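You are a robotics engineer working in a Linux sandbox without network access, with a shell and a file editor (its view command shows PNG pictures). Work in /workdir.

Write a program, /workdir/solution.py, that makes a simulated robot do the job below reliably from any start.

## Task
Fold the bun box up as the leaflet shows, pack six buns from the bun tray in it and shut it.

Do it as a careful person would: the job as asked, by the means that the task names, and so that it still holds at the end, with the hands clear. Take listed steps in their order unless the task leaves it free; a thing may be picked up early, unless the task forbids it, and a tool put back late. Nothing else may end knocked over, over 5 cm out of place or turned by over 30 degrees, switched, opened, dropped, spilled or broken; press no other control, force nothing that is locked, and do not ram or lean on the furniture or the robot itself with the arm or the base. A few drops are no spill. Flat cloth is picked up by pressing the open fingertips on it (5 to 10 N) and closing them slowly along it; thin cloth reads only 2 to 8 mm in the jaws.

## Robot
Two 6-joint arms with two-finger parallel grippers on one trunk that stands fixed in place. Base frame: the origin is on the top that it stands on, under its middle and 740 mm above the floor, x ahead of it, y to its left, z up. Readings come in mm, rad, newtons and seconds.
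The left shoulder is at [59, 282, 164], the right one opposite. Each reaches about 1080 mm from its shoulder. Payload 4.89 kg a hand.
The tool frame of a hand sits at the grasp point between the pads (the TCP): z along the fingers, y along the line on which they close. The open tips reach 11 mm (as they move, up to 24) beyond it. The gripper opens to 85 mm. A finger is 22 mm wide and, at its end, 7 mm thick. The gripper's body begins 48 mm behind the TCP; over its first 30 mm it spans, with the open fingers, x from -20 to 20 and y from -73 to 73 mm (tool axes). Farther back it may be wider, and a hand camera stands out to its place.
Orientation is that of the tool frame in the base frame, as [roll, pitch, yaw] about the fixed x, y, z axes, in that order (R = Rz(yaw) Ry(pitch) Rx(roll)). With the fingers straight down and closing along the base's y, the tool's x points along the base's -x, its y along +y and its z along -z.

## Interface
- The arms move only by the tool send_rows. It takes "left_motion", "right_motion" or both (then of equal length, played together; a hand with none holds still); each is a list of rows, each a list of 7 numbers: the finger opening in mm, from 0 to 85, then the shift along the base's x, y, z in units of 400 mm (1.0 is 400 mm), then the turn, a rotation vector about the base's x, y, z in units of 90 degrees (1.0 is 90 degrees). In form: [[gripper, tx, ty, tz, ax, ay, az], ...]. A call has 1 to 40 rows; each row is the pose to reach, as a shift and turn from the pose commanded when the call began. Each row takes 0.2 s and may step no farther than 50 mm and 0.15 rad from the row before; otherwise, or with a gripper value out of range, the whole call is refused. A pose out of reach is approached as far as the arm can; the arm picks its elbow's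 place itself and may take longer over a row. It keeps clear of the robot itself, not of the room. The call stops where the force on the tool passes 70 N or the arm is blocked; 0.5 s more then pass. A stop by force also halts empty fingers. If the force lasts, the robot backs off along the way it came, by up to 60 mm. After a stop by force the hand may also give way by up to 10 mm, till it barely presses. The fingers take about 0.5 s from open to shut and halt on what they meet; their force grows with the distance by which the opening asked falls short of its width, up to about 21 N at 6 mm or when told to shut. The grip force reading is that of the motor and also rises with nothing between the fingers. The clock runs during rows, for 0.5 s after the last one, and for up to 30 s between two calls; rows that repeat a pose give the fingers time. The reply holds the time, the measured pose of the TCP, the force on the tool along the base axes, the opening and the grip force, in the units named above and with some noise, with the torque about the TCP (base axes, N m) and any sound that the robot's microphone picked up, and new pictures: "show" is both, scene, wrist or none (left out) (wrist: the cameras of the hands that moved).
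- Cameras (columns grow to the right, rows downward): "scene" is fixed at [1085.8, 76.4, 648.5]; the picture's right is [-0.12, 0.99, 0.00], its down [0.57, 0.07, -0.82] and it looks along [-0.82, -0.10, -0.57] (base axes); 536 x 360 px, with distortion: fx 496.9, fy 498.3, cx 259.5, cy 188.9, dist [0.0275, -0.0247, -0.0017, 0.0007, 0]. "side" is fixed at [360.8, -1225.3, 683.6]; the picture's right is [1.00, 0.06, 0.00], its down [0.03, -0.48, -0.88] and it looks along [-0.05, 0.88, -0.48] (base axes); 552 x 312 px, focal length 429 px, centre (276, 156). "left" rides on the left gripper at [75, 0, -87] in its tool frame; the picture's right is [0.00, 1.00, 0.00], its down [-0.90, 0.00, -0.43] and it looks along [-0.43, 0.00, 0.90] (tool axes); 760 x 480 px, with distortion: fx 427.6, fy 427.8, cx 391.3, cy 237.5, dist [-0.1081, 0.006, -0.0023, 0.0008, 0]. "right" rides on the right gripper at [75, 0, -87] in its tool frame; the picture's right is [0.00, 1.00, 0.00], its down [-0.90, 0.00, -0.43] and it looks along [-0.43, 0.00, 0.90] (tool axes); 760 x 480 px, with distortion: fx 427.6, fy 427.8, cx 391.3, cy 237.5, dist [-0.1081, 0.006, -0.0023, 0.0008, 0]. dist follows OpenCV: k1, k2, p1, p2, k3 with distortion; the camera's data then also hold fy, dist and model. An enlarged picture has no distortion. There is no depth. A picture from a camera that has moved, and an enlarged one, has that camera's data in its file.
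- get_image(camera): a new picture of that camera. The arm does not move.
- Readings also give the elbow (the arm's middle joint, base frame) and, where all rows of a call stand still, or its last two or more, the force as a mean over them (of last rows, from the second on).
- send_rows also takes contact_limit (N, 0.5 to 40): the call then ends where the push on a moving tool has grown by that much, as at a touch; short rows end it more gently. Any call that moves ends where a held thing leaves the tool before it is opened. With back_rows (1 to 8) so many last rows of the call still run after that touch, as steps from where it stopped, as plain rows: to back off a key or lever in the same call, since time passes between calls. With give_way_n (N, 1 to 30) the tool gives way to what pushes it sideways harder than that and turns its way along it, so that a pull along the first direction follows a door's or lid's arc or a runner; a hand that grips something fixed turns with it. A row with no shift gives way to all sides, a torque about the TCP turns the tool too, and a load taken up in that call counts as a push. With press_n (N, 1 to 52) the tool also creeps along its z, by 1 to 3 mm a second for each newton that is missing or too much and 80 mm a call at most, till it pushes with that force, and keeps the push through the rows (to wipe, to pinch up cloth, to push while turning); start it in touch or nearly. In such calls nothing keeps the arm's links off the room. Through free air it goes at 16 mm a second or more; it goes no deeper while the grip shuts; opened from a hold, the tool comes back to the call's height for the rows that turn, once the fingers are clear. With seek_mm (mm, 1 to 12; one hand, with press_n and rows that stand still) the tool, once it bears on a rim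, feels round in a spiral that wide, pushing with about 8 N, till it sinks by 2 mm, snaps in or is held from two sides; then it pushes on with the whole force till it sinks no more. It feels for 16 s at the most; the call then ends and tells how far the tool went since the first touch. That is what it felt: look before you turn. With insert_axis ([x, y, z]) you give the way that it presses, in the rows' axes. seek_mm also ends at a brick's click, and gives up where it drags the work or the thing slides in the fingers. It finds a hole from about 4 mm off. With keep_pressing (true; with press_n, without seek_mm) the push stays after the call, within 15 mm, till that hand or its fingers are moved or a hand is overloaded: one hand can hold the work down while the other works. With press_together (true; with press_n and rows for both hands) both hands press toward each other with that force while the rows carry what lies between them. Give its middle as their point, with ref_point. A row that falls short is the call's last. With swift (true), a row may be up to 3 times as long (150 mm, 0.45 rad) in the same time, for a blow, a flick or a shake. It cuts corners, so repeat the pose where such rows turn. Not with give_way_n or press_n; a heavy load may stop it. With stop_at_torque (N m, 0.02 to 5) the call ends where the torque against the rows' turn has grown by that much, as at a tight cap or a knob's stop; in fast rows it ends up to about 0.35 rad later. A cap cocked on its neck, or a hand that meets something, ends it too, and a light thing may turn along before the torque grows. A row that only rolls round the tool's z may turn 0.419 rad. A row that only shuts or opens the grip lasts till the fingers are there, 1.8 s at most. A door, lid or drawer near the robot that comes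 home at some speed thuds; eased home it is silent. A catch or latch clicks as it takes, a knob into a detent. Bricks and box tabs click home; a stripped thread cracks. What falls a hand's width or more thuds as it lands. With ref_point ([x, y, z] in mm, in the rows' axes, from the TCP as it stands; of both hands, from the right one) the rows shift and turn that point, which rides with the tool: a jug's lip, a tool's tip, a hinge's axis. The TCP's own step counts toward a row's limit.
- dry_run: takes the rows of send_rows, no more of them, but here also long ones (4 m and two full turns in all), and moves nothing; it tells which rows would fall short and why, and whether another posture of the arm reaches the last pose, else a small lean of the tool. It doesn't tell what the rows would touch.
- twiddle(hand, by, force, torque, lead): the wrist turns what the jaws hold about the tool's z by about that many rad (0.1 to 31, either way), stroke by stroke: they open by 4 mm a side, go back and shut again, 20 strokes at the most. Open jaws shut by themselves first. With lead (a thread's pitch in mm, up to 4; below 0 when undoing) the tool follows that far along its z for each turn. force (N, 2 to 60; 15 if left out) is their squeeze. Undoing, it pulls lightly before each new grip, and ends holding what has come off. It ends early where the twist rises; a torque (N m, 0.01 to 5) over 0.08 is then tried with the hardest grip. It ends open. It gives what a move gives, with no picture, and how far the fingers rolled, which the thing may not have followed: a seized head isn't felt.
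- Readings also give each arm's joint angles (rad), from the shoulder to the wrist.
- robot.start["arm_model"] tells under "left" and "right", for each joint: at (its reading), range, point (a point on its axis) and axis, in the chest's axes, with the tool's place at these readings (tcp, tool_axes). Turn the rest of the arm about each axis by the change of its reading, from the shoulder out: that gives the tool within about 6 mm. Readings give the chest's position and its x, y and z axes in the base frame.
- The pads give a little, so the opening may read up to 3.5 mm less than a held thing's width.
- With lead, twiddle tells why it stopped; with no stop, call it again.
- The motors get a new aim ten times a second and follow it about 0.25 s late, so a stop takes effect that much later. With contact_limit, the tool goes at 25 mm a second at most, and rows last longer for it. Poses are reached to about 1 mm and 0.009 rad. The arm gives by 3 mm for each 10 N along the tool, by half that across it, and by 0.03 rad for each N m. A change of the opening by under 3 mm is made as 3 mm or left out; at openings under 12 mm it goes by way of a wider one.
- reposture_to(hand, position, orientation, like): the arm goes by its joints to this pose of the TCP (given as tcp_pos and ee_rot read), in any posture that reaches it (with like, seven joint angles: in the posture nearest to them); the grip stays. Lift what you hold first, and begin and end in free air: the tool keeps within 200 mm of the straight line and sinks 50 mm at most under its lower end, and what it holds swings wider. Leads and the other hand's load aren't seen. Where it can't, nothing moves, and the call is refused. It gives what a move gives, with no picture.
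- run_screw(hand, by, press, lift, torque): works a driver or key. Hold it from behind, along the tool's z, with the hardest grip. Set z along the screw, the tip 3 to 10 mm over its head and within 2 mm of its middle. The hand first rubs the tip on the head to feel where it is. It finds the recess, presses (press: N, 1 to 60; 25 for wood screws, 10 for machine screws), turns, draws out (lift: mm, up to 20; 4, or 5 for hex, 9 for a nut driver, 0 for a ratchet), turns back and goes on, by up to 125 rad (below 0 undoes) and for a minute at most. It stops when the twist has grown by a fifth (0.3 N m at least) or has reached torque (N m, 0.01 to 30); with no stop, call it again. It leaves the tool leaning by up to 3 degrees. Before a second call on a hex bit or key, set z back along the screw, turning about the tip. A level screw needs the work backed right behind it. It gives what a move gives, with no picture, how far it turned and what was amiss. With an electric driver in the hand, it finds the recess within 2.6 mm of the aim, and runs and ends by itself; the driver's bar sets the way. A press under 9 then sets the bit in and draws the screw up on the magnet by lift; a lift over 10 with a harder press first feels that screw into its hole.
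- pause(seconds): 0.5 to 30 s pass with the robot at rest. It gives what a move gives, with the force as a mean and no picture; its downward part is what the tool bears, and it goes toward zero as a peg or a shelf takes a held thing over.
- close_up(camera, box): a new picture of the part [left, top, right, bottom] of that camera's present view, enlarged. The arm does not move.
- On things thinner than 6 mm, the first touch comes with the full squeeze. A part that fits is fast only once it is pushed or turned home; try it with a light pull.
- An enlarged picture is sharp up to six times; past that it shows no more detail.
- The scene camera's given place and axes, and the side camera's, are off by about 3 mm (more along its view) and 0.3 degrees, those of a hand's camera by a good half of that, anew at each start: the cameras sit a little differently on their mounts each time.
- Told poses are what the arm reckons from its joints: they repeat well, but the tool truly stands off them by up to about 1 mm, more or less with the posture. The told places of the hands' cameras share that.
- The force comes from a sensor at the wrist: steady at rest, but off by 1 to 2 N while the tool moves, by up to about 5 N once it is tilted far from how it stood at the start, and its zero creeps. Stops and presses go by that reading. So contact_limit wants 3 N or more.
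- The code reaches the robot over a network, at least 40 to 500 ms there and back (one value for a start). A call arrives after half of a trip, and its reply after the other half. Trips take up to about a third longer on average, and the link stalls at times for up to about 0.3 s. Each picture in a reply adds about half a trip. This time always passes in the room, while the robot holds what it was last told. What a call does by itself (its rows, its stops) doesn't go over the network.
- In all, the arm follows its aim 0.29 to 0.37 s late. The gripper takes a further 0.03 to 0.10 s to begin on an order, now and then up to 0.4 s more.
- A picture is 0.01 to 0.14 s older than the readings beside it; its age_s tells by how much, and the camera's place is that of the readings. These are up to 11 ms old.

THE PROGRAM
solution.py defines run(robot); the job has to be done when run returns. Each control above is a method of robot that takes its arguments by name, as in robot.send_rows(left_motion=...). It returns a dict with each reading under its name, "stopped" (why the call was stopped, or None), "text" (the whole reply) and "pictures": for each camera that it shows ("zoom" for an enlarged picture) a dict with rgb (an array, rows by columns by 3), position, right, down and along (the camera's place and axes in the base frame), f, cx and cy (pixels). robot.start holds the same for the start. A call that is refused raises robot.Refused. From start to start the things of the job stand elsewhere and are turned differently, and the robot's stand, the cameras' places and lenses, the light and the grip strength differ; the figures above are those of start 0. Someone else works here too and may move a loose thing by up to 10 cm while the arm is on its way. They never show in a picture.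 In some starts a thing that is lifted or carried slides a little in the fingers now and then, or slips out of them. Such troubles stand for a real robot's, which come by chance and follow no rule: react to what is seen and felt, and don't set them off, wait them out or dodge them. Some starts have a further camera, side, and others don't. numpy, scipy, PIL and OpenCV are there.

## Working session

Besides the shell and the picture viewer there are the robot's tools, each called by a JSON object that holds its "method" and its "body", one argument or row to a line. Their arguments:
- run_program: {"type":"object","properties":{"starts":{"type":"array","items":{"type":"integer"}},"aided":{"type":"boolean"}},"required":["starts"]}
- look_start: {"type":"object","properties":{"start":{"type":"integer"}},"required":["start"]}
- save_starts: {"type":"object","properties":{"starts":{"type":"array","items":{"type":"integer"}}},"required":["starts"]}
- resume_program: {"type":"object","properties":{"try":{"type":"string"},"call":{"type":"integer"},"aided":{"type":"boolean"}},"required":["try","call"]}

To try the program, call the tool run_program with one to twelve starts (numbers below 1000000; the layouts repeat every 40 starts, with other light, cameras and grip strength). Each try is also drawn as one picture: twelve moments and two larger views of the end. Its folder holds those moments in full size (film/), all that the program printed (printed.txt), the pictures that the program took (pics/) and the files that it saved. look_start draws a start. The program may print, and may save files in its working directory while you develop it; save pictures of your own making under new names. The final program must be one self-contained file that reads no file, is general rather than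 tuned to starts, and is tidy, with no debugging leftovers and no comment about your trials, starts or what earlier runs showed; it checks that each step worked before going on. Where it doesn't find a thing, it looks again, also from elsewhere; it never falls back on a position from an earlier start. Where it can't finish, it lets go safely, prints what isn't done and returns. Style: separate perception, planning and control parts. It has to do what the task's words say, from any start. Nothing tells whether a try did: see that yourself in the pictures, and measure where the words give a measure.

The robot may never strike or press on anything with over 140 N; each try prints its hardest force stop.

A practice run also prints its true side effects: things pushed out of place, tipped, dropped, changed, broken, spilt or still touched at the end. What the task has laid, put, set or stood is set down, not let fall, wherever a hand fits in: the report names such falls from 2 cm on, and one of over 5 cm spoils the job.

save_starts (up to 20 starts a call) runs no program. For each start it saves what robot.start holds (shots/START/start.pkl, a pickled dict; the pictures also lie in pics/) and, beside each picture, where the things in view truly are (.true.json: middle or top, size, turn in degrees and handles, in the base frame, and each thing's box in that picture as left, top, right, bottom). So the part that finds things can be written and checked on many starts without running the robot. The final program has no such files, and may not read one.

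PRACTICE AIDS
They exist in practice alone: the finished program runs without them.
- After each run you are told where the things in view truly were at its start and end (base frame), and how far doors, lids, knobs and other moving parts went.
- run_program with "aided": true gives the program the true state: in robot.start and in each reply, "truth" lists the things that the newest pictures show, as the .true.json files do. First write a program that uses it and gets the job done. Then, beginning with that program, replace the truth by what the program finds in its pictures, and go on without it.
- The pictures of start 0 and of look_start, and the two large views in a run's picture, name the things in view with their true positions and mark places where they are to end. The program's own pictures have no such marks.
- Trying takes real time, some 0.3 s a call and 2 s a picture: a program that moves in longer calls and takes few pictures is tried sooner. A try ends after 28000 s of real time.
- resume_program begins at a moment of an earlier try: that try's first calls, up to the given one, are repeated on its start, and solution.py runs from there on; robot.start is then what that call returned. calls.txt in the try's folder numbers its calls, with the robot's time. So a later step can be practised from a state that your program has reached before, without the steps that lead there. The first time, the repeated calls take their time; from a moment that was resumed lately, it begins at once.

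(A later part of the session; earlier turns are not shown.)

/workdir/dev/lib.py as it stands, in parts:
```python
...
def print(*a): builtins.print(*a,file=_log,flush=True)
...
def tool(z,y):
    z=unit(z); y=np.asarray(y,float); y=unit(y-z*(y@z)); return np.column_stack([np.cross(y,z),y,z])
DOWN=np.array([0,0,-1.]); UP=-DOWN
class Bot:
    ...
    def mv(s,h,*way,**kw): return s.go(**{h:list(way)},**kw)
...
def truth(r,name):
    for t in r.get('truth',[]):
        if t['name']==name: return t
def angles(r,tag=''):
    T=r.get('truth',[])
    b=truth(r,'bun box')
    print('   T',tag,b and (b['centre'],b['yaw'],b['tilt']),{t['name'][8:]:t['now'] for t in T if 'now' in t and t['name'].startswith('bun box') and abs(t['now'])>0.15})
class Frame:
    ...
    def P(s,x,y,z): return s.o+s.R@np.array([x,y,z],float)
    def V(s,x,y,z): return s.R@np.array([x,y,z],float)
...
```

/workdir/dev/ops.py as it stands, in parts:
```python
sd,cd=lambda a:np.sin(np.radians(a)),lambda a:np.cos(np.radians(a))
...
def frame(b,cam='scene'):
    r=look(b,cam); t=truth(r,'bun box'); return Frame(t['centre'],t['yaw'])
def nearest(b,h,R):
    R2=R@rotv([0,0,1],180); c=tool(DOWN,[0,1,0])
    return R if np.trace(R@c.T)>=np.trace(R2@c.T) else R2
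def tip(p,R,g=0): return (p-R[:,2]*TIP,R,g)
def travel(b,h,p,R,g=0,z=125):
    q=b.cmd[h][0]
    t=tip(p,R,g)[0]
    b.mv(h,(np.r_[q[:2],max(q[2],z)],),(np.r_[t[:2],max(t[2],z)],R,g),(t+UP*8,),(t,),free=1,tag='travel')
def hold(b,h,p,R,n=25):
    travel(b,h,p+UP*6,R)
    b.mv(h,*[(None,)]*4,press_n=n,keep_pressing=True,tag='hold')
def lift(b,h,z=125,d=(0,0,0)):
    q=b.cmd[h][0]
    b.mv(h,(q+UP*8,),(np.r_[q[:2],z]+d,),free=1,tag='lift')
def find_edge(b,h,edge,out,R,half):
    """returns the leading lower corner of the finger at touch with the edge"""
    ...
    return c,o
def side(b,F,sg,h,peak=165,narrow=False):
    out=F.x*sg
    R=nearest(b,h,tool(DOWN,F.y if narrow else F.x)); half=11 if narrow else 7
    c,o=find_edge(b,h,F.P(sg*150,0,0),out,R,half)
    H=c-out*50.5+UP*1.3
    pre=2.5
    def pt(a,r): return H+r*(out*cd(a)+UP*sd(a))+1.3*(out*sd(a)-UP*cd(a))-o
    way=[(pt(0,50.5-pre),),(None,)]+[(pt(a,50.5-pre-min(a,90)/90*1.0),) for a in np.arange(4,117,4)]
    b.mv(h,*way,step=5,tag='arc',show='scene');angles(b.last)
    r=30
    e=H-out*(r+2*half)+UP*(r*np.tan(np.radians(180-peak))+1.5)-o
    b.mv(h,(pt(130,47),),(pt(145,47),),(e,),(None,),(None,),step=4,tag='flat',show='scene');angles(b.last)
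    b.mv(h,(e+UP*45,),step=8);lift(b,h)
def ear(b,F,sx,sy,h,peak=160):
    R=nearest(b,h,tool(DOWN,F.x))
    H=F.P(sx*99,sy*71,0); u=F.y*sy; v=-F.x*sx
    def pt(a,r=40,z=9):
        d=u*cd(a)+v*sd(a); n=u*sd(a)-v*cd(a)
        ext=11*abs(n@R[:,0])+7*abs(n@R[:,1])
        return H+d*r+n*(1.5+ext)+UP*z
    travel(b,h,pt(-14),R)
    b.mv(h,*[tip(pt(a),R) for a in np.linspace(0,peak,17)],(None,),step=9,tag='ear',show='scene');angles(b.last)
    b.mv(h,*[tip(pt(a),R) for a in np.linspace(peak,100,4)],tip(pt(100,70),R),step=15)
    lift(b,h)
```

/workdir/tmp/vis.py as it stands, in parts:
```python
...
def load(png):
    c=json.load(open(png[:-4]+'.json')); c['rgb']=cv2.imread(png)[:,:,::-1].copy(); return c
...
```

View /workdir/runs/014_start6/film.png

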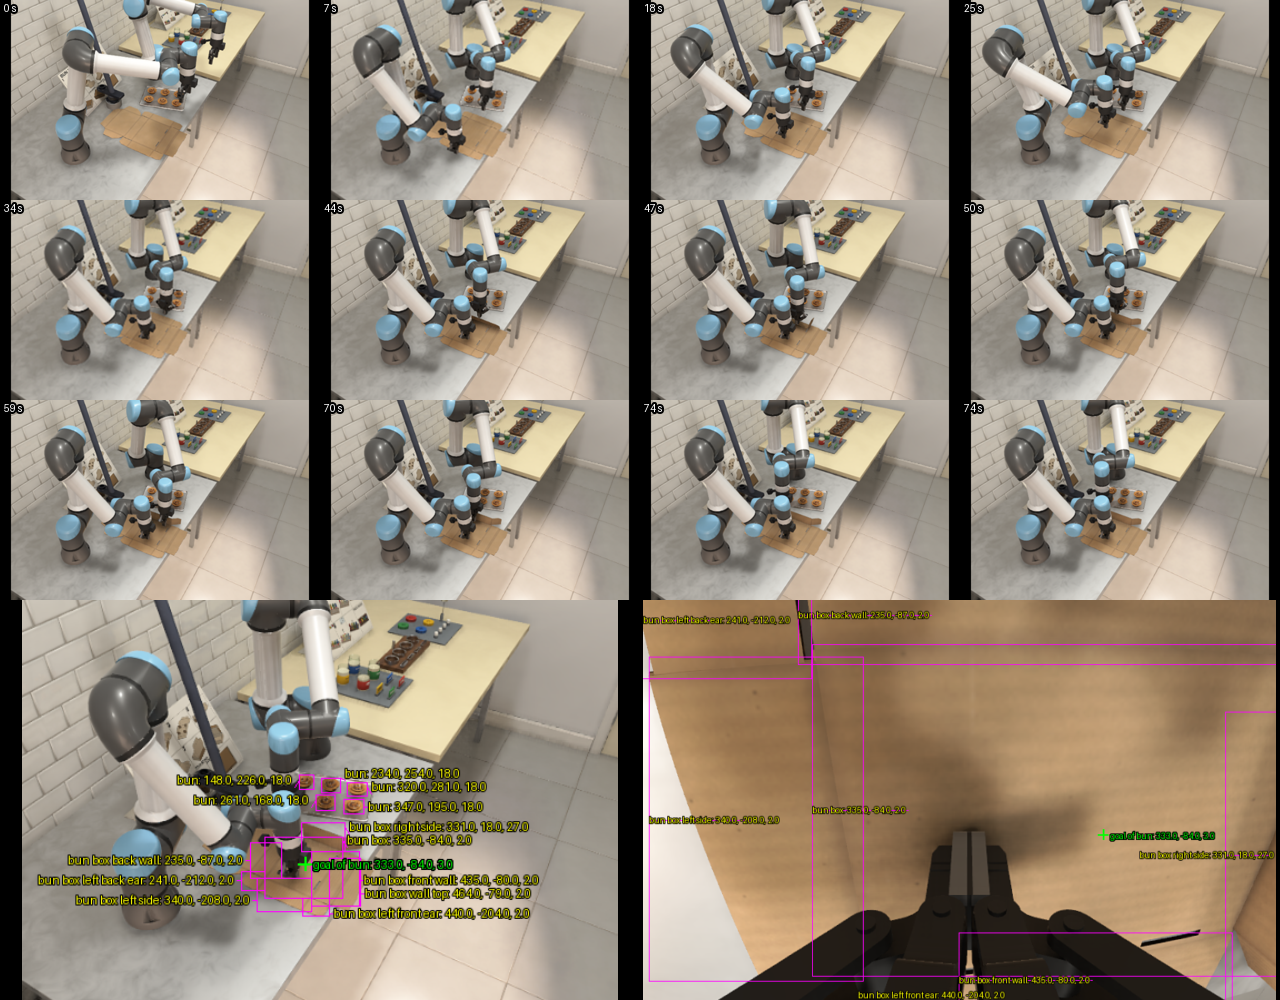

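```bash
cd /workdir; python3 -c "
import pickle,numpy as np
for i in range(40):
    d=pickle.load(open(f'shots/{i}/start.pkl','rb'))
    print(i,d['left_tcp_pos'],d['right_tcp_pos'],np.round(d['left_ee_rot'],1),np.round(d['right_ee_rot'],1), d['arm_model']['left']['point'][0], 'side' in d['pictures'], d['pictures']['left']['rgb'].shape, d['pictures']['left']['f']) if i%3==0 or i in (25,37) else 0
"; head -5 $(./last)/log.txt | cut -c120-500
```

```text
0 [513.3, 282.4, 272.4] [553.6, -236.3, 314.6] [3.1 0.  3.1] [3.1 0.  3.1] [60.0, 420.0, 0.0] True (480, 760, 3) 427.6
3 [512.6, 228.7, 333.8] [515.5, -221.1, 289.9] [-3.1  0.   3.1] [-3.1  0.  -3.1] [60.0, 420.0, 0.0] True (480, 760, 3) 427.6
6 [463.7, 451.6, 239.9] [475.0, 17.6, 258.3] [-3.1  0.   3.1] [3.1 0.  3.1] [60.0, 420.0, 0.0] True (480, 760, 3) 427.6
9 [473.3, 301.9, 329.3] [542.2, -145.1, 336.8] [ 3.1  0.  -3.1] [-3.1  0.  -3.1] [60.0, 420.0, 0.0] True (480, 760, 3) 427.6
12 [575.8, 331.6, 280.4] [573.7, -188.8, 289.9] [ 3.1  0.  -3.1] [ 3.1 -0.   3.1] [60.0, 420.0, 0.0] True (480, 760, 3) 427.6
15 [642.8, 250.0, 235.6] [666.3, -303.7, 238.1] [-3.1  0.   3.1] [3.1 0.  3.1] [60.0, 420.0, 0.0] True (480, 760, 3) 427.6
18 [429.9, 479.9, 274.5] [558.2, -58.1, 266.9] [ 3.1 -0.   3.1] [-3.1  0.  -3.1] [60.0, 420.0, 0.0] True (480, 760, 3) 427.6
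21 [499.6, 254.9, 324.1] [621.8, -173.9, 243.0] [-3.1  0.  -3.1] [3.1 0.  3.1] [60.0, 420.0, 0.0] True (480, 760, 3) 427.6
24 [691.4, 353.9, 240.7] [653.4, -281.8, 241.0] [3.1 0.  3.1] [-3.1  0.   3.1] [60.0, 420.0, 0.0] True (480, 760, 3) 427.6
25 [561.2, -4.9, 238.0] [414.6, -449.5, 250.8] [3.1 0.  3.1] [ 3.1  0.  -3.1] [60.0, 420.0, 0.0] True (480, 760, 3) 427.6
27 [543.9, 485.0, 316.9] [474.2, 20.0, 232.1] [-3.1  0.   3.1] [ 3.1  0.  -3.1] [60.0, 420.0, 0.0] True (480, 760, 3) 427.6
30 [528.2, 488.6, 328.5] [559.3, -44.4, 331.5] [-3.1  0.   3.1] [-3.1  0.   3.1] [60.0, 420.0, 0.0] True (480, 760, 3) 427.6
33 [632.5, 383.5, 262.8] [528.7, -188.5, 328.9] [3.1 0.  3.1] [3.1 0.  3.1] [60.0, 420.0, 0.0] True (480, 760, 3) 427.6
36 [527.3, 579.9, 300.6] [465.9, 91.2, 341.5] [-3.1  0.   3.1] [ 3.1  0.  -3.1] [60.0, 420.0, 0.0] True (480, 760, 3) 427.6
37 [472.3, -49.8, 246.7] [406.3, -575.3, 233.6] [3.1 0.  3.1] [-3.1  0.   3.1] [60.0, 420.0, 0.0] True (480, 760, 3) 427.6
39 [509.6, 371.5, 289.9] [553.4, -91.1, 290.2] [-3.1  0.  -3.1] [-3.1  0.   3.1] [60.0, 420.0, 0.0] True (480, 760, 3) 427.6
h, approached as far as the arm can: row 12 (row 12: the arm would meet the other arm; short by 8.0 mm and 0.0 rad)
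proached as far as the arm can: row 1 (row 1: the arm would meet the robot's body; short by 0.0 mm and 0.0 rad)

and): the force on the tool changed by as much as was asked; the  
```

```bash
cd /workdir; cat runs/014_start6/calls.txt | tr '\n' ';'; python3 - <<'E'
s=open('dev/ops.py').read()
s=s.replace("def ear(b,F,sx,sy,h,peak=160):","def ear(b,F,sx,sy,h,peak=160,start=-45):")
s=s.replace("travel(b,h,pt(-14),R)","travel(b,h,pt(start-20),R)").replace("np.linspace(0,peak,17)","np.linspace(start-10,peak,20)")
s=s.replace("def side(b,F,sg,h,peak=165,narrow=False):","def side(b,F,sg,h,peak=165,narrow=False,test=False):")
s=s.replace("""    r=30
""","""    r=30
    if test:
        def at(a,r): return H-out*(-r*cd(a)+2*half)+UP*(r*sd(a)+1.5/abs(cd(a)))-o
        b.mv(h,(pt(128,47),),(None,),(None,),step=4,show='scene');angles(b.last);b.r.pause(seconds=15)
        b.mv(h,(pt(128,47)+UP*25,),(None,),(None,),step=4,show='scene');angles(b.last,'rel')
        for a in (140,150):
            b.mv(h,(pt(50,70)+UP*10,),(pt(30,70),),(H+out*20+UP*35-o,),(H-out*20+UP*35-o,),(at(a,32),),(None,),(None,),step=8,show='scene');angles(b.last,a)
            b.mv(h,(at(a,32)+UP*45,),(None,),(None,),step=8,show='scene');angles(b.last,'rel')
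        b.mv(h,(pt(50,70)+UP*10,),(pt(30,70),),(H+out*20+UP*35-o,),(H-out*20+UP*35-o,),step=8)
""")
open('dev/ops.py','w').write(s)
E
cat > dev/e4.py <<'E'
def run(robot):
    b=Bot(robot)
    F=frame(b)
    ear(b,F,1,-1,'left',160); F=frame(b)
    ear(b,F,1,1,'left',172); F=frame(b)
    lift(b,'left',d=F.x*100)
    lift(b,'right',d=-F.x*100)
    hold(b,'left',F.P(55,0,0),nearest(b,'left',tool(F.V(-0.15,0,-1),F.x)))
    side(b,F,-1,'right',peak=176,narrow=True,test=True)
    frame(b)
E
./mk dev/lib.py dev/ops.py dev/e4.py
```

```text
1 3.3 s send_rows;2 4.2 s send_rows;3 7.3 s send_rows;4 8.8 s send_rows;5 11.1 s send_rows;6 18.0 s send_rows;7 21.5 s send_rows;8 23.5 s send_rows;9 24.6 s send_rows;10 24.6 s get_image;11 26.2 s send_rows;12 28.1 s send_rows;13 29.6 s send_rows;14 33.5 s send_rows;15 34.9 s send_rows;16 36.7 s send_rows;17 43.6 s send_rows;18 47.3 s send_rows;19 49.3 s send_rows;20 50.4 s send_rows;21 50.4 s get_image;22 54.4 s send_rows;23 58.9 s send_rows;24 61.2 s send_rows;25 62.5 s send_rows;26 62.6 s get_image;27 65.0 s send_rows;28 70.3 s send_rows;29 72.8 s send_rows;30 74.1 s send_rows;31 74.2 s get_image;
```

{"method": "resume_program", "body": {
  "try": "014_start6",
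  "call": 20,
  "aided": true
}}

```text
start 6: the program ran to its end; ended at 151 s after 31 calls; force stops 1, the hardest at 70 N; side effects: bun box is still touched; picture: runs/015_start6/film.png
truly, at the start (base frame, mm): bun box middle [335.0, -95.0, 2.0], turned 91.0 degrees; bun middle [320.0, 281.0, 18.0], turned -164.0 degrees; bun box inside top [334.0, -95.0, 3.0], turned 91.0 degrees; bun middle [261.0, 168.0, 18.0], turned 129.0 degrees; bun middle [148.0, 226.0, 18.0], turned -72.0 degrees; bun middle [234.0, 254.0, 18.0], turned 62.0 degrees; bun middle [347.0, 195.0, 18.0], turned -97.0 degrees; bun middle [176.0, 140.0, 18.0], turned -5.0 degrees; bun box right front ear middle [433.0, 32.0, 2.0], turned to -0.0 degrees (shut 90.0, open 0.0); bun box wall top middle [464.0, -92.0, 2.0], turned to -0.0 degrees (shut 90.0, open 0.0); bun box inner wall middle [492.0, -92.0, 2.0], turned to -0.0 degrees (shut 90.0, open 0.0); bun box front wall middle [435.0, -93.0, 2.0], turned to -0.0 degrees (shut 90.0, open 0.0); bun box right side middle [333.0, 29.0, 2.0], turned to 0.0 degrees (shut 90.0, open 0.0); bun box left front ear middle [438.0, -217.0, 2.0], turned to -0.0 degrees (shut 90.0, open 0.0); bun box right back ear middle [233.0, 27.0, 2.0], turned to 0.0 degrees (shut 90.0, open 0.0); bun box back wall middle [236.0, -97.0, 2.0], turned to -0.0 degrees (shut 90.0, open 0.0)
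truly, at the end (base frame, mm): bun box middle [364.0, -191.0, 2.0], turned 89.0 degrees; bun middle [320.0, 281.0, 18.0], turned -164.0 degrees; bun box inside top [362.0, -191.0, 3.0], turned 89.0 degrees; bun middle [261.0, 168.0, 18.0], turned 129.0 degrees; bun middle [148.0, 226.0, 18.0], turned -72.0 degrees; bun middle [234.0, 254.0, 18.0], turned 62.0 degrees; bun middle [347.0, 195.0, 18.0], turned -97.0 degrees; bun middle [176.0, 140.0, 18.0], turned -5.0 degrees; bun box right side middle [365.0, -91.0, 27.0], turned to 85.6 degrees (shut 90.0, open 0.0); bun box left side middle [363.0, -289.0, 27.0], turned to 92.6 degrees (shut 90.0, open 0.0); bun box right back ear middle [266.0, -92.0, 27.0], turned to 6.0 degrees (shut 90.0, open 0.0); bun box right front ear middle [465.0, -92.0, 27.0], turned to -0.0 degrees (shut 90.0, open 0.0); bun box front wall middle [464.0, -193.0, 2.0], turned to 0.0 degrees (shut 90.0, open 0.0); bun box back wall middle [264.0, -190.0, 2.0], turned to 0.1 degrees (shut 90.0, open 0.0); bun box wall top middle [493.0, -193.0, 2.0], turned to 0.3 degrees (shut 90.0, open 0.0); bun box left back ear middle [270.0, -306.0, 28.0], turned to -40.1 degrees (shut 90.0, open 0.0)
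truly, parts that move: bun box right front ear turns from 90 (shut) to 0 (open) degrees: -0 at the start, -78.9 to 13.3 on the way, -0 at the end; bun box wall top turns from 90 (shut) to 0 (open) degrees: -0 at the start, -0 to 2.9 on the way, 0.3 at the end; bun box inner wall turns from 90 (shut) to 0 (open) degrees: -0 at the start, -0 to 1.1 on the way, 1.1 at the end; bun box front wall turns from 90 (shut) to 0 (open) degrees: -0 at the start, -5.2 to 0.2 on the way, 0 at the end; bun box right side turns from 90 (shut) to 0 (open) degrees: 0 at the start, 0 to 161.6 on the way, 85.6 at the end; bun box left front ear turns from 90 (shut) to 0 (open) degrees: -0 at the start, -78.8 to 0.2 on the way, -40.1 at the end; bun box right back ear turns from 90 (shut) to 0 (open) degrees: 0 at the start, -78.9 to 43.1 on the way, 6 at the end; bun box back wall turns from 90 (shut) to 0 (open) degrees: -0 at the start, -0 to 1.4 on the way, 0.1 at the end
```

```bash
cd /workdir; cat $(./last)/log.txt | grep -v "travel\|lift" | cut -c1-200
```

```text
   T scene ([335.0, -85.0, 2.0], 92.0, 0) {'right side': 85.3, 'right back ear': -38.6}
[61|77] ear l p[373.4  -8.6  33.7] err [3.6 0.9 0.7] 0.3deg F[12.2, 3.4, 2.0] gap 0.0/26.9  
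   T  ([305.0, -125.0, 2.0], 95.0, 0) {'right front ear': 13.3, 'right side': 98.2, 'wall top': 0.3, 'inner wall': 1.1}
[63|81]  l p[409.8 -48.6  35. ] err [3.6 6.2 2. ] 1.4deg F[9.0, 22.5, 7.0] gap 0.0/27.3  
   T scene ([309.0, -139.0, 2.0], 84.0, 0) {'right front ear': 0.4, 'front wall': 0.2, 'right side': 85.6, 'wall top': 0.4, 'left side': 0.2, 'inner wall': 1.1}
[74|97] ear l p[285.4 -52.6  32.6] err [ 0.3 -0.1 -0.4] 0.4deg F[-0.4, 0.2, 0.5] gap 0.0/27.7  
   T  ([357.0, -182.0, 2.0], 88.0, 0) {'right back ear': 4.7, 'right side': 85.7, 'wall top': 0.4, 'left side': 0.2}
[76|100]  l p[ 240.6 -104.2   33.1] err [ 0.5 -0.3  0.1] 0.4deg F[-0.1, 0.9, 0.3] gap 0.0/27.3  
   T scene ([362.0, -191.0, 2.0], 89.0, 0) {'right side': 85.7, 'right back ear': 6.0, 'wall top': 0.4}
[84|110] hold l p[ 363.2 -134.2   26.1] err [ 0.5 -1.7 -4.1] 0.2deg F[-2.1, 8.1, 23.0] gap 0.0/24.3  
[90|117] table r p[ 359.3 -358.4   24.2] err [0.2 0.6 2.7] 0.1deg F[0.2, -0.3, -0.8] gap 0.0/27.1 stopped in row 3 (right hand): the force on the tool changed by as much as was asked; the  
[91|119] edge r p[ 359.8 -353.1   24.7] err [  0.2 -10.7   0.5] 0.1deg F[-0.2, -1.0, -1.0] gap 0.0/24.2 stopped in row 5 (right hand): the force on the tool changed by as much as was asked; the  
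   edge found 1.1137066790130554 0.1999999999999993
[98|130] arc r p[ 361.  -282.3   72.2] err [-0.   0.9  3.9] 0.5deg F[-1.5, 1.9, 11.0] gap 0.0/24.1  
   T  ([362.0, -192.0, 1.0], 89.0, 0) {'right side': 85.7, 'left side': 114.3, 'right back ear': 6.0, 'left back ear': 0.9}
[100|133]  r p[ 361.4 -272.7   67. ] err [0.2 2.  3.7] 0.6deg F[-0.8, 4.7, 10.9] gap 0.0/24.3  
   T  ([363.0, -192.0, 1.0], 89.0, 0) {'right side': 85.7, 'left side': 126.7, 'right back ear': 6.0, 'left back ear': 0.6}
[118|152]  r p[ 360.3 -274.7   87.7] err [-0.9  0.  -0.6] 0.1deg F[0.0, -0.1, -0.7] gap 0.0/27.8  
   T rel ([363.0, -193.0, 2.0], 89.0, 0) {'right side': 85.7, 'left side': 75.6, 'right back ear': 6.0, 'left back ear': 0.5}
[125|162]  r p[ 361.8 -259.    50.4] err [ 0.3 -2.9  2.4] 0.7deg F[-0.4, -14.1, 8.3] gap 0.0/23.8  
   T 140 ([363.0, -191.0, 1.0], 89.0, 0) {'left side': 150.4, 'right side': 85.7, 'left back ear': -39.3, 'left front ear': -39.4, 'right back ear': 6.0}
[127|166]  r p[ 360.9 -256.7   92.4] err [-0.6 -0.6 -0.6] 0.1deg F[-0.1, 0.0, -0.7] gap 0.0/27.4  
   T rel ([363.0, -192.0, 2.0], 89.0, 0) {'right side': 85.7, 'left side': 82.2, 'right back ear': 6.0, 'left back ear': -19.8, 'left front ear': -19.8}
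[135|176]  r p[ 361.7 -254.4   45. ] err [ 0.2 -1.5  1.8] 0.3deg F[1.0, -7.4, 5.8] gap 0.0/23.7  
   T 150 ([364.0, -191.0, 1.0], 89.0, 0) {'left side': 158.9, 'right side': 85.6, 'left back ear': -71.0, 'left front ear': -71.0, 'right back ear': 6.0}
[138|179]  r p[ 360.7 -252.8   87.3] err [-0.8  0.1 -0.9] 0.1deg F[-0.3, 0.3, -0.8] gap 0.0/27.1  
   T rel ([364.0, -191.0, 2.0], 89.0, 0) {'right side': 85.6, 'left side': 87.2, 'right back ear': 6.0, 'left back ear': -33.2, 'left front ear': -33.2}
[144|187]  r p[ 360.9 -283.    60.2] err [-0.1 -0.4 -0.3] 0.1deg F[-1.0, -1.8, 0.0] gap 0.0/23.7  
[148|193] flat r p[ 361.8 -257.4   40.4] err [ 0.2 -6.8 11.3] 1.0deg F[-10.1, -29.2, 36.0] gap 0.0/23.6  
   T  ([364.0, -191.0, 1.0], 89.0, 0) {'left side': 162.4, 'right side': 85.6, 'left back ear': -78.8, 'left front ear': -78.8, 'right back ear': 6.0, 'back wall': 0.2}
[150|196]  r p[ 361.1 -250.4   73.9] err [-0.5  0.2 -0.2] 0.1deg F[0.0, 0.0, -0.7] gap 0.0/27.4  
   T scene ([364.0, -191.0, 2.0], 89.0, 0) {'right side': 85.6, 'left side': 92.6, 'right back ear': 6.0, 'wall top': 0.3, 'left back ear': -40.1}
```

```bash
cd /workdir
python3 - <<'E'
s=open('dev/ops.py').read()
a=s.index("def side(");
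s=s[:a]+'''def side(b,F,sg,h,peak=146,narrow=True,dwell=10):
    out=F.x*sg
    R=nearest(b,h,tool(DOWN,F.y if narrow else F.x)); half=11 if narrow else 7
    c,o=find_edge(b,h,F.P(sg*150,0,0),out,R,half)
    H=c-out*50.5+UP*1.3
    pre=2.5
    def pt(a,r): return H+r*(out*cd(a)+UP*sd(a))+1.3*(out*sd(a)-UP*cd(a))-o
    way=[(pt(0,50.5-pre),),(None,)]+[(pt(a,50.5-pre-min(a,90)/90*1.0),) for a in np.r_[4,8,np.linspace(14,peak,23)]]
    b.mv(h,*way,(None,),step=6,tag='arc',show='scene');angles(b.last)
    if dwell: b.r.pause(seconds=dwell)
    b.mv(h,(pt(peak,47)+UP*30,),step=6);lift(b,h)
def ear(b,F,sx,sy,h,peak=160,start=-15,dwell=0):
    R=nearest(b,h,tool(DOWN,F.x))
    H=F.P(sx*99,sy*71,0); u=F.y*sy; v=-F.x*sx
    def pt(a,r=40,z=9):
        d=u*cd(a)+v*sd(a); n=u*sd(a)-v*cd(a)
        ext=11*abs(n@R[:,0])+7*abs(n@R[:,1])
        return H+d*r+n*(1.5+ext)+UP*z
    if start is not None: travel(b,h,pt(start-20),R)
    else: start=40
    b.mv(h,*[tip(pt(a),R) for a in np.linspace(start-10,peak,18)],(None,),step=9,tag='ear',show='scene');angles(b.last)
    if dwell: b.r.pause(seconds=dwell)
    b.mv(h,*[tip(pt(a),R) for a in np.linspace(peak,30,7)],(None,),step=15,show='scene');angles(b.last,f'rel {peak} {dwell}')
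'''
open('dev/ops.py','w').write(s)
E
cat > dev/e4.py <<'E'
def run(robot):
    b=Bot(robot)
    t=truth(robot.start,'bun box'); F=Frame(t['centre'],t['yaw'])
    b.mv('right',(F.P(-170,0,200),))
    hold(b,'left',F.P(60,0,0),nearest(b,'left',tool(F.V(-0.15,0,-1),F.x)))
    side(b,F,-1,'right',146,dwell=10)
    F=frame(b)
    lift(b,'left',d=F.x*100)
    hold(b,'right',F.P(-50,0,0),nearest(b,'right',tool(F.V(0.15,0,-1),F.x)))
    side(b,F,1,'left',146,dwell=30)
    F=frame(b)
    ear(b,F,1,-1,'left',120); ear(b,F,1,-1,'left',120,None,3);ear(b,F,1,-1,'left',120,None,10);ear(b,F,1,-1,'left',120,None,30);ear(b,F,1,-1,'left',150,None,5)
    lift(b,'left')
    ear(b,F,1,1,'left',160); lift(b,'left',d=F.x*60)
E
./mk dev/lib.py dev/ops.py dev/e4.py
```

```text
(no output)
```

{"method": "run_program", "body": {
  "starts": [6],
  "aided": true
}}

```text
start 6: the program ran to its end; ended at 191 s after 42 calls; force stops 0; side effects: bun box is still touched; picture: runs/016_start6/film.png
truly, at the start (base frame, mm): bun box middle [335.0, -95.0, 2.0], turned 91.0 degrees; bun middle [320.0, 281.0, 18.0], turned -164.0 degrees; bun box inside top [334.0, -95.0, 3.0], turned 91.0 degrees; bun middle [261.0, 168.0, 18.0], turned 129.0 degrees; bun middle [148.0, 226.0, 18.0], turned -72.0 degrees; bun middle [234.0, 254.0, 18.0], turned 62.0 degrees; bun middle [347.0, 195.0, 18.0], turned -97.0 degrees; bun middle [176.0, 140.0, 18.0], turned -5.0 degrees; bun box right front ear middle [433.0, 32.0, 2.0], turned to -0.0 degrees (shut 90.0, open 0.0); bun box wall top middle [464.0, -92.0, 2.0], turned to -0.0 degrees (shut 90.0, open 0.0); bun box inner wall middle [492.0, -92.0, 2.0], turned to -0.0 degrees (shut 90.0, open 0.0); bun box front wall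 middle [435.0, -93.0, 2.0], turned to -0.0 degrees (shut 90.0, open 0.0); bun box right side middle [333.0, 29.0, 2.0], turned to 0.0 degrees (shut 90.0, open 0.0); bun box left front ear middle [438.0, -217.0, 2.0], turned to -0.0 degrees (shut 90.0, open 0.0); bun box right back ear middle [233.0, 27.0, 2.0], turned to 0.0 degrees (shut 90.0, open 0.0); bun box back wall middle [236.0, -97.0, 2.0], turned to -0.0 degrees (shut 90.0, open 0.0)
truly, at the end (base frame, mm): bun box middle [329.0, -155.0, 2.0], turned 82.0 degrees; bun middle [320.0, 281.0, 18.0], turned -164.0 degrees; bun box inside top [327.0, -155.0, 3.0], turned 82.0 degrees; bun middle [261.0, 168.0, 18.0], turned 129.0 degrees; bun middle [148.0, 226.0, 18.0], turned -72.0 degrees; bun middle [234.0, 254.0, 18.0], turned 62.0 degrees; bun middle [347.0, 195.0, 18.0], turned -97.0 degrees; bun middle [176.0, 140.0, 18.0], turned -5.0 degrees; bun box front wall middle [428.0, -169.0, 2.0], turned to 0.0 degrees (shut 90.0, open 0.0); bun box right side middle [343.0, -55.0, 27.0], turned to 84.8 degrees (shut 90.0, open 0.0); bun box left side middle [315.0, -256.0, 27.0], turned to 84.5 degrees (shut 90.0, open 0.0); bun box back wall middle [230.0, -141.0, 2.0], turned to 0.1 degrees (shut 90.0, open 0.0); bun box wall top middle [456.0, -173.0, 2.0], turned to -0.1 degrees (shut 90.0, open 0.0); bun box right front ear middle [441.0, -72.0, 27.0], turned to 7.6 degrees (shut 90.0, open 0.0); bun box right back ear middle [244.0, -42.0, 27.0], turned to 1.5 degrees (shut 90.0, open 0.0); bun box left front ear middle [413.0, -273.0, 27.0], turned to -7.7 degrees (shut 90.0, open 0.0)
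truly, parts that move: bun box right front ear turns from 90 (shut) to 0 (open) degrees: -0 at the start, -16.6 to 20 on the way, 7.6 at the end; bun box wall top turns from 90 (shut) to 0 (open) degrees: -0 at the start, -0.1 to 2.6 on the way, -0.1 at the end; bun box inner wall turns from 90 (shut) to 0 (open) degrees: -0 at the start, -0 to 1 on the way, 0.9 at the end; bun box front wall turns from 90 (shut) to 0 (open) degrees: -0 at the start, -3.8 to -0 on the way, 0 at the end; bun box right side turns from 90 (shut) to 0 (open) degrees: 0 at the start, 0 to 142.1 on the way, 84.8 at the end; bun box left front ear turns from 90 (shut) to 0 (open) degrees: -0 at the start, -20 to -0 on the way, -7.7 at the end; bun box right back ear turns from 90 (shut) to 0 (open) degrees: 0 at the start, -16.6 to 1.5 on the way, 1.5 at the end; bun box back wall turns from 90 (shut) to 0 (open) degrees: -0 at the start, -0 to 1 on the way, 0.1 at the end
```

```bash
cd /workdir; cat $(./last)/log.txt | grep -v "travel\|lift" | cut -c1-160
```

```text
[2|2]  r p[ 337.4 -264.8  199.8] err [-0.6  0.2 -0.2] 0.3deg F[-0.3, 0.4, -0.5] gap 85.1/0.1  
[8|6] hold l p[334.6 -32.3  26.2] err [ 0.8 -0.8 -3.9] 0.1deg F[-4.1, 9.0, 23.9] gap 0.0/23.6  
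[13|13] table r p[ 338.3 -263.    24.3] err [ 0.4 -0.   2.8] 0.1deg F[-0.3, 0.6, -0.4] gap 0.0/27.3 stopped in row 3 (right hand): the force on the tool changed
[15|15] edge r p[ 338.  -257.2   24.3] err [ -0.  -10.2   0. ] 0.0deg F[0.2, -0.9, -0.2] gap 0.0/23.8 stopped in row 6 (right hand): the force on the tool chang
   edge found 1.2276533736784876 0.3000000000000007
[21|25] arc r p[ 336.4 -169.1   55.9] err [-0.1 -0.6  2.9] 0.2deg F[-1.1, -2.0, 8.8] gap 0.0/23.7  
   T  ([336.0, -96.0, 2.0], 91.0, 0) {'left side': 142.3, 'left back ear': -15.0, 'left front ear': -15.0}
[33|40]  r p[ 336.4 -168.3   82.9] err [-0.1  0.2 -0.1] 0.0deg F[-0.2, -0.1, -1.1] gap 0.0/27.4  
   T scene ([336.0, -97.0, 2.0], 91.0, 0) {'left side': 85.0, 'left back ear': -7.7}
[42|50] hold r p[ 337.3 -150.    26.6] err [ 0.1  1.2 -3.3] 0.1deg F[-5.1, -5.0, 24.1] gap 0.0/23.6  
[47|61] table l p[333.1  71.6  23.9] err [0.  0.6 2.4] 0.1deg F[0.4, -0.1, 0.7] gap 0.0/25.7 stopped in row 3 (left hand): the force on the tool changed by as m
[49|63] edge l p[333.5  65.2  23.8] err [ 0.1  9.6 -0.1] 0.1deg F[0.0, 1.6, 0.1] gap 0.0/23.7 stopped in row 5 (left hand): the force on the tool changed by as 
   edge found 1.21892717045986 -0.10000000000000142
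[55|74] arc l p[335.4 -25.4  57.8] err [ 0.4 -1.9  5.2] 0.6deg F[-0.3, -1.2, 11.0] gap 0.0/24.2  
   T  ([336.0, -96.0, 1.0], 91.0, 0) {'right side': 141.1, 'left side': 85.0, 'right front ear': -12.8, 'right back ear': -12.8, 'left back ear': -7.7, 'left fr
[87|114]  l p[334.7 -23.7  82.7] err [-0.3 -0.2  0.1] 0.2deg F[0.5, -0.1, 0.0] gap 0.0/25.9  
   T scene ([337.0, -95.0, 2.0], 91.0, 0) {'left side': 85.0, 'right side': 84.7, 'left back ear': -7.7, 'left front ear': -7.7, 'right back ear': -5.2}
[97|129] ear l p[405.7 -33.1  35.7] err [6.1 3.7 2.7] 1.3deg F[15.0, 14.9, 6.4] gap 0.0/26.5  
   T  ([307.0, -138.0, 3.0], 94.0, 1) {'right front ear': 14.2, 'front wall': -3.8, 'left side': 84.8, 'wall top': 2.6, 'right side': 109.5, 'left front ear': -
[99|133]  l p[448.   -2.9  32.9] err [ 0.4 -0.2 -0.1] 0.5deg F[-0.3, -0.3, 0.2] gap 0.0/26.3  
   T rel 120 0 ([309.0, -139.0, 2.0], 92.0, 0) {'right front ear': 2.9, 'left side': 84.8, 'wall top': 0.3, 'left front ear': -7.7, 'right side': 84.7, 'inner w
[104|141] ear l p[405.2 -33.   34.6] err [5.6 3.8 1.6] 1.1deg F[14.5, 14.0, 2.3] gap 0.0/26.1  
   T  ([307.0, -140.0, 2.0], 92.0, 0) {'right front ear': 16.6, 'left side': 84.8, 'right side': 96.7, 'wall top': 0.3, 'left front ear': -7.7, 'inner wall': 1.
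[110|149]  l p[447.7  -2.8  32.8] err [ 0.1 -0.1 -0.2] 0.5deg F[-0.4, -0.3, -0.3] gap 0.0/26.0  
   T rel 120 3 ([309.0, -140.0, 2.0], 92.0, 0) {'right front ear': 6.0, 'left side': 84.8, 'wall top': 0.3, 'left front ear': -7.7, 'right side': 84.7, 'inner w
[114|157] ear l p[404.3 -33.5  34.6] err [4.7 3.3 1.6] 1.0deg F[13.6, 12.9, 2.1] gap 0.0/26.4  
   T  ([308.0, -140.0, 2.0], 92.0, 0) {'right front ear': 16.9, 'left side': 84.8, 'right side': 96.6, 'wall top': 0.3, 'left front ear': -7.7, 'inner wall': 1.
[127|177]  l p[447.6  -2.8  33.2] err [ 0.  -0.1  0.2] 0.5deg F[-0.3, -0.1, -0.1] gap 0.0/26.2  
   T rel 120 10 ([309.0, -140.0, 2.0], 92.0, 0) {'right front ear': 7.3, 'left side': 84.7, 'wall top': 0.3, 'right side': 84.7, 'left front ear': -7.7, 'inner 
[132|185] ear l p[403.8 -33.3  34.4] err [4.2 3.5 1.4] 1.0deg F[12.8, 11.9, 2.1] gap 0.0/26.5  
   T  ([308.0, -140.0, 2.0], 92.0, 0) {'right front ear': 17.3, 'left side': 84.7, 'right side': 96.4, 'wall top': 0.3, 'left front ear': -7.7, 'inner wall': 1.
[165|226]  l p[448.2  -3.2  33.2] err [ 0.6 -0.5  0.2] 0.5deg F[-0.5, -0.2, 0.2] gap 0.0/26.3  
   T rel 120 30 ([308.0, -140.0, 2.0], 92.0, 0) {'right front ear': 7.8, 'left side': 84.7, 'wall top': 0.4, 'right side': 84.7, 'left front ear': -7.7, 'inner 
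[169|235] ear l p[381.3 -27.   34.6] err [ 2.6 -0.4  1.6] 0.5deg F[8.3, 0.5, 2.7] gap 0.0/26.4  
   T  ([308.0, -140.0, 2.0], 92.0, 0) {'right front ear': 10.9, 'right side': 96.4, 'left side': 84.7, 'wall top': 0.4, 'left front ear': -7.7, 'inner wall': 1.
[177|249]  l p[448.4  -2.8  33. ] err [ 0.8 -0.1  0. ] 0.4deg F[0.1, -0.1, -0.1] gap 0.0/26.2  
   T rel 150 5 ([311.0, -141.0, 2.0], 90.0, 0) {'right front ear': 8.0, 'left side': 84.7, 'right side': 84.7, 'left front ear': -7.7, 'inner wall': 0.9}
[186|263] ear l p[298.4 -21.8  33.3] err [ 0.2 -0.3  0.3] 0.2deg F[-0.2, 0.3, 0.8] gap 0.0/26.2  
   T  ([330.0, -155.0, 2.0], 82.0, 0) {'right back ear': 1.2, 'right side': 85.2, 'left side': 84.5, 'right front ear': 7.7, 'left front ear': -7.7}
[190|269]  l p[223.1  -7.1  32.8] err [-0.2 -0.4 -0.2] 0.2deg F[-0.3, -0.7, 0.0] gap 0.0/26.8  
   T rel 160 0 ([329.0, -155.0, 2.0], 82.0, 0) {'right back ear': 1.5, 'right side': 84.8, 'left side': 84.5, 'right front ear': 7.6}
```

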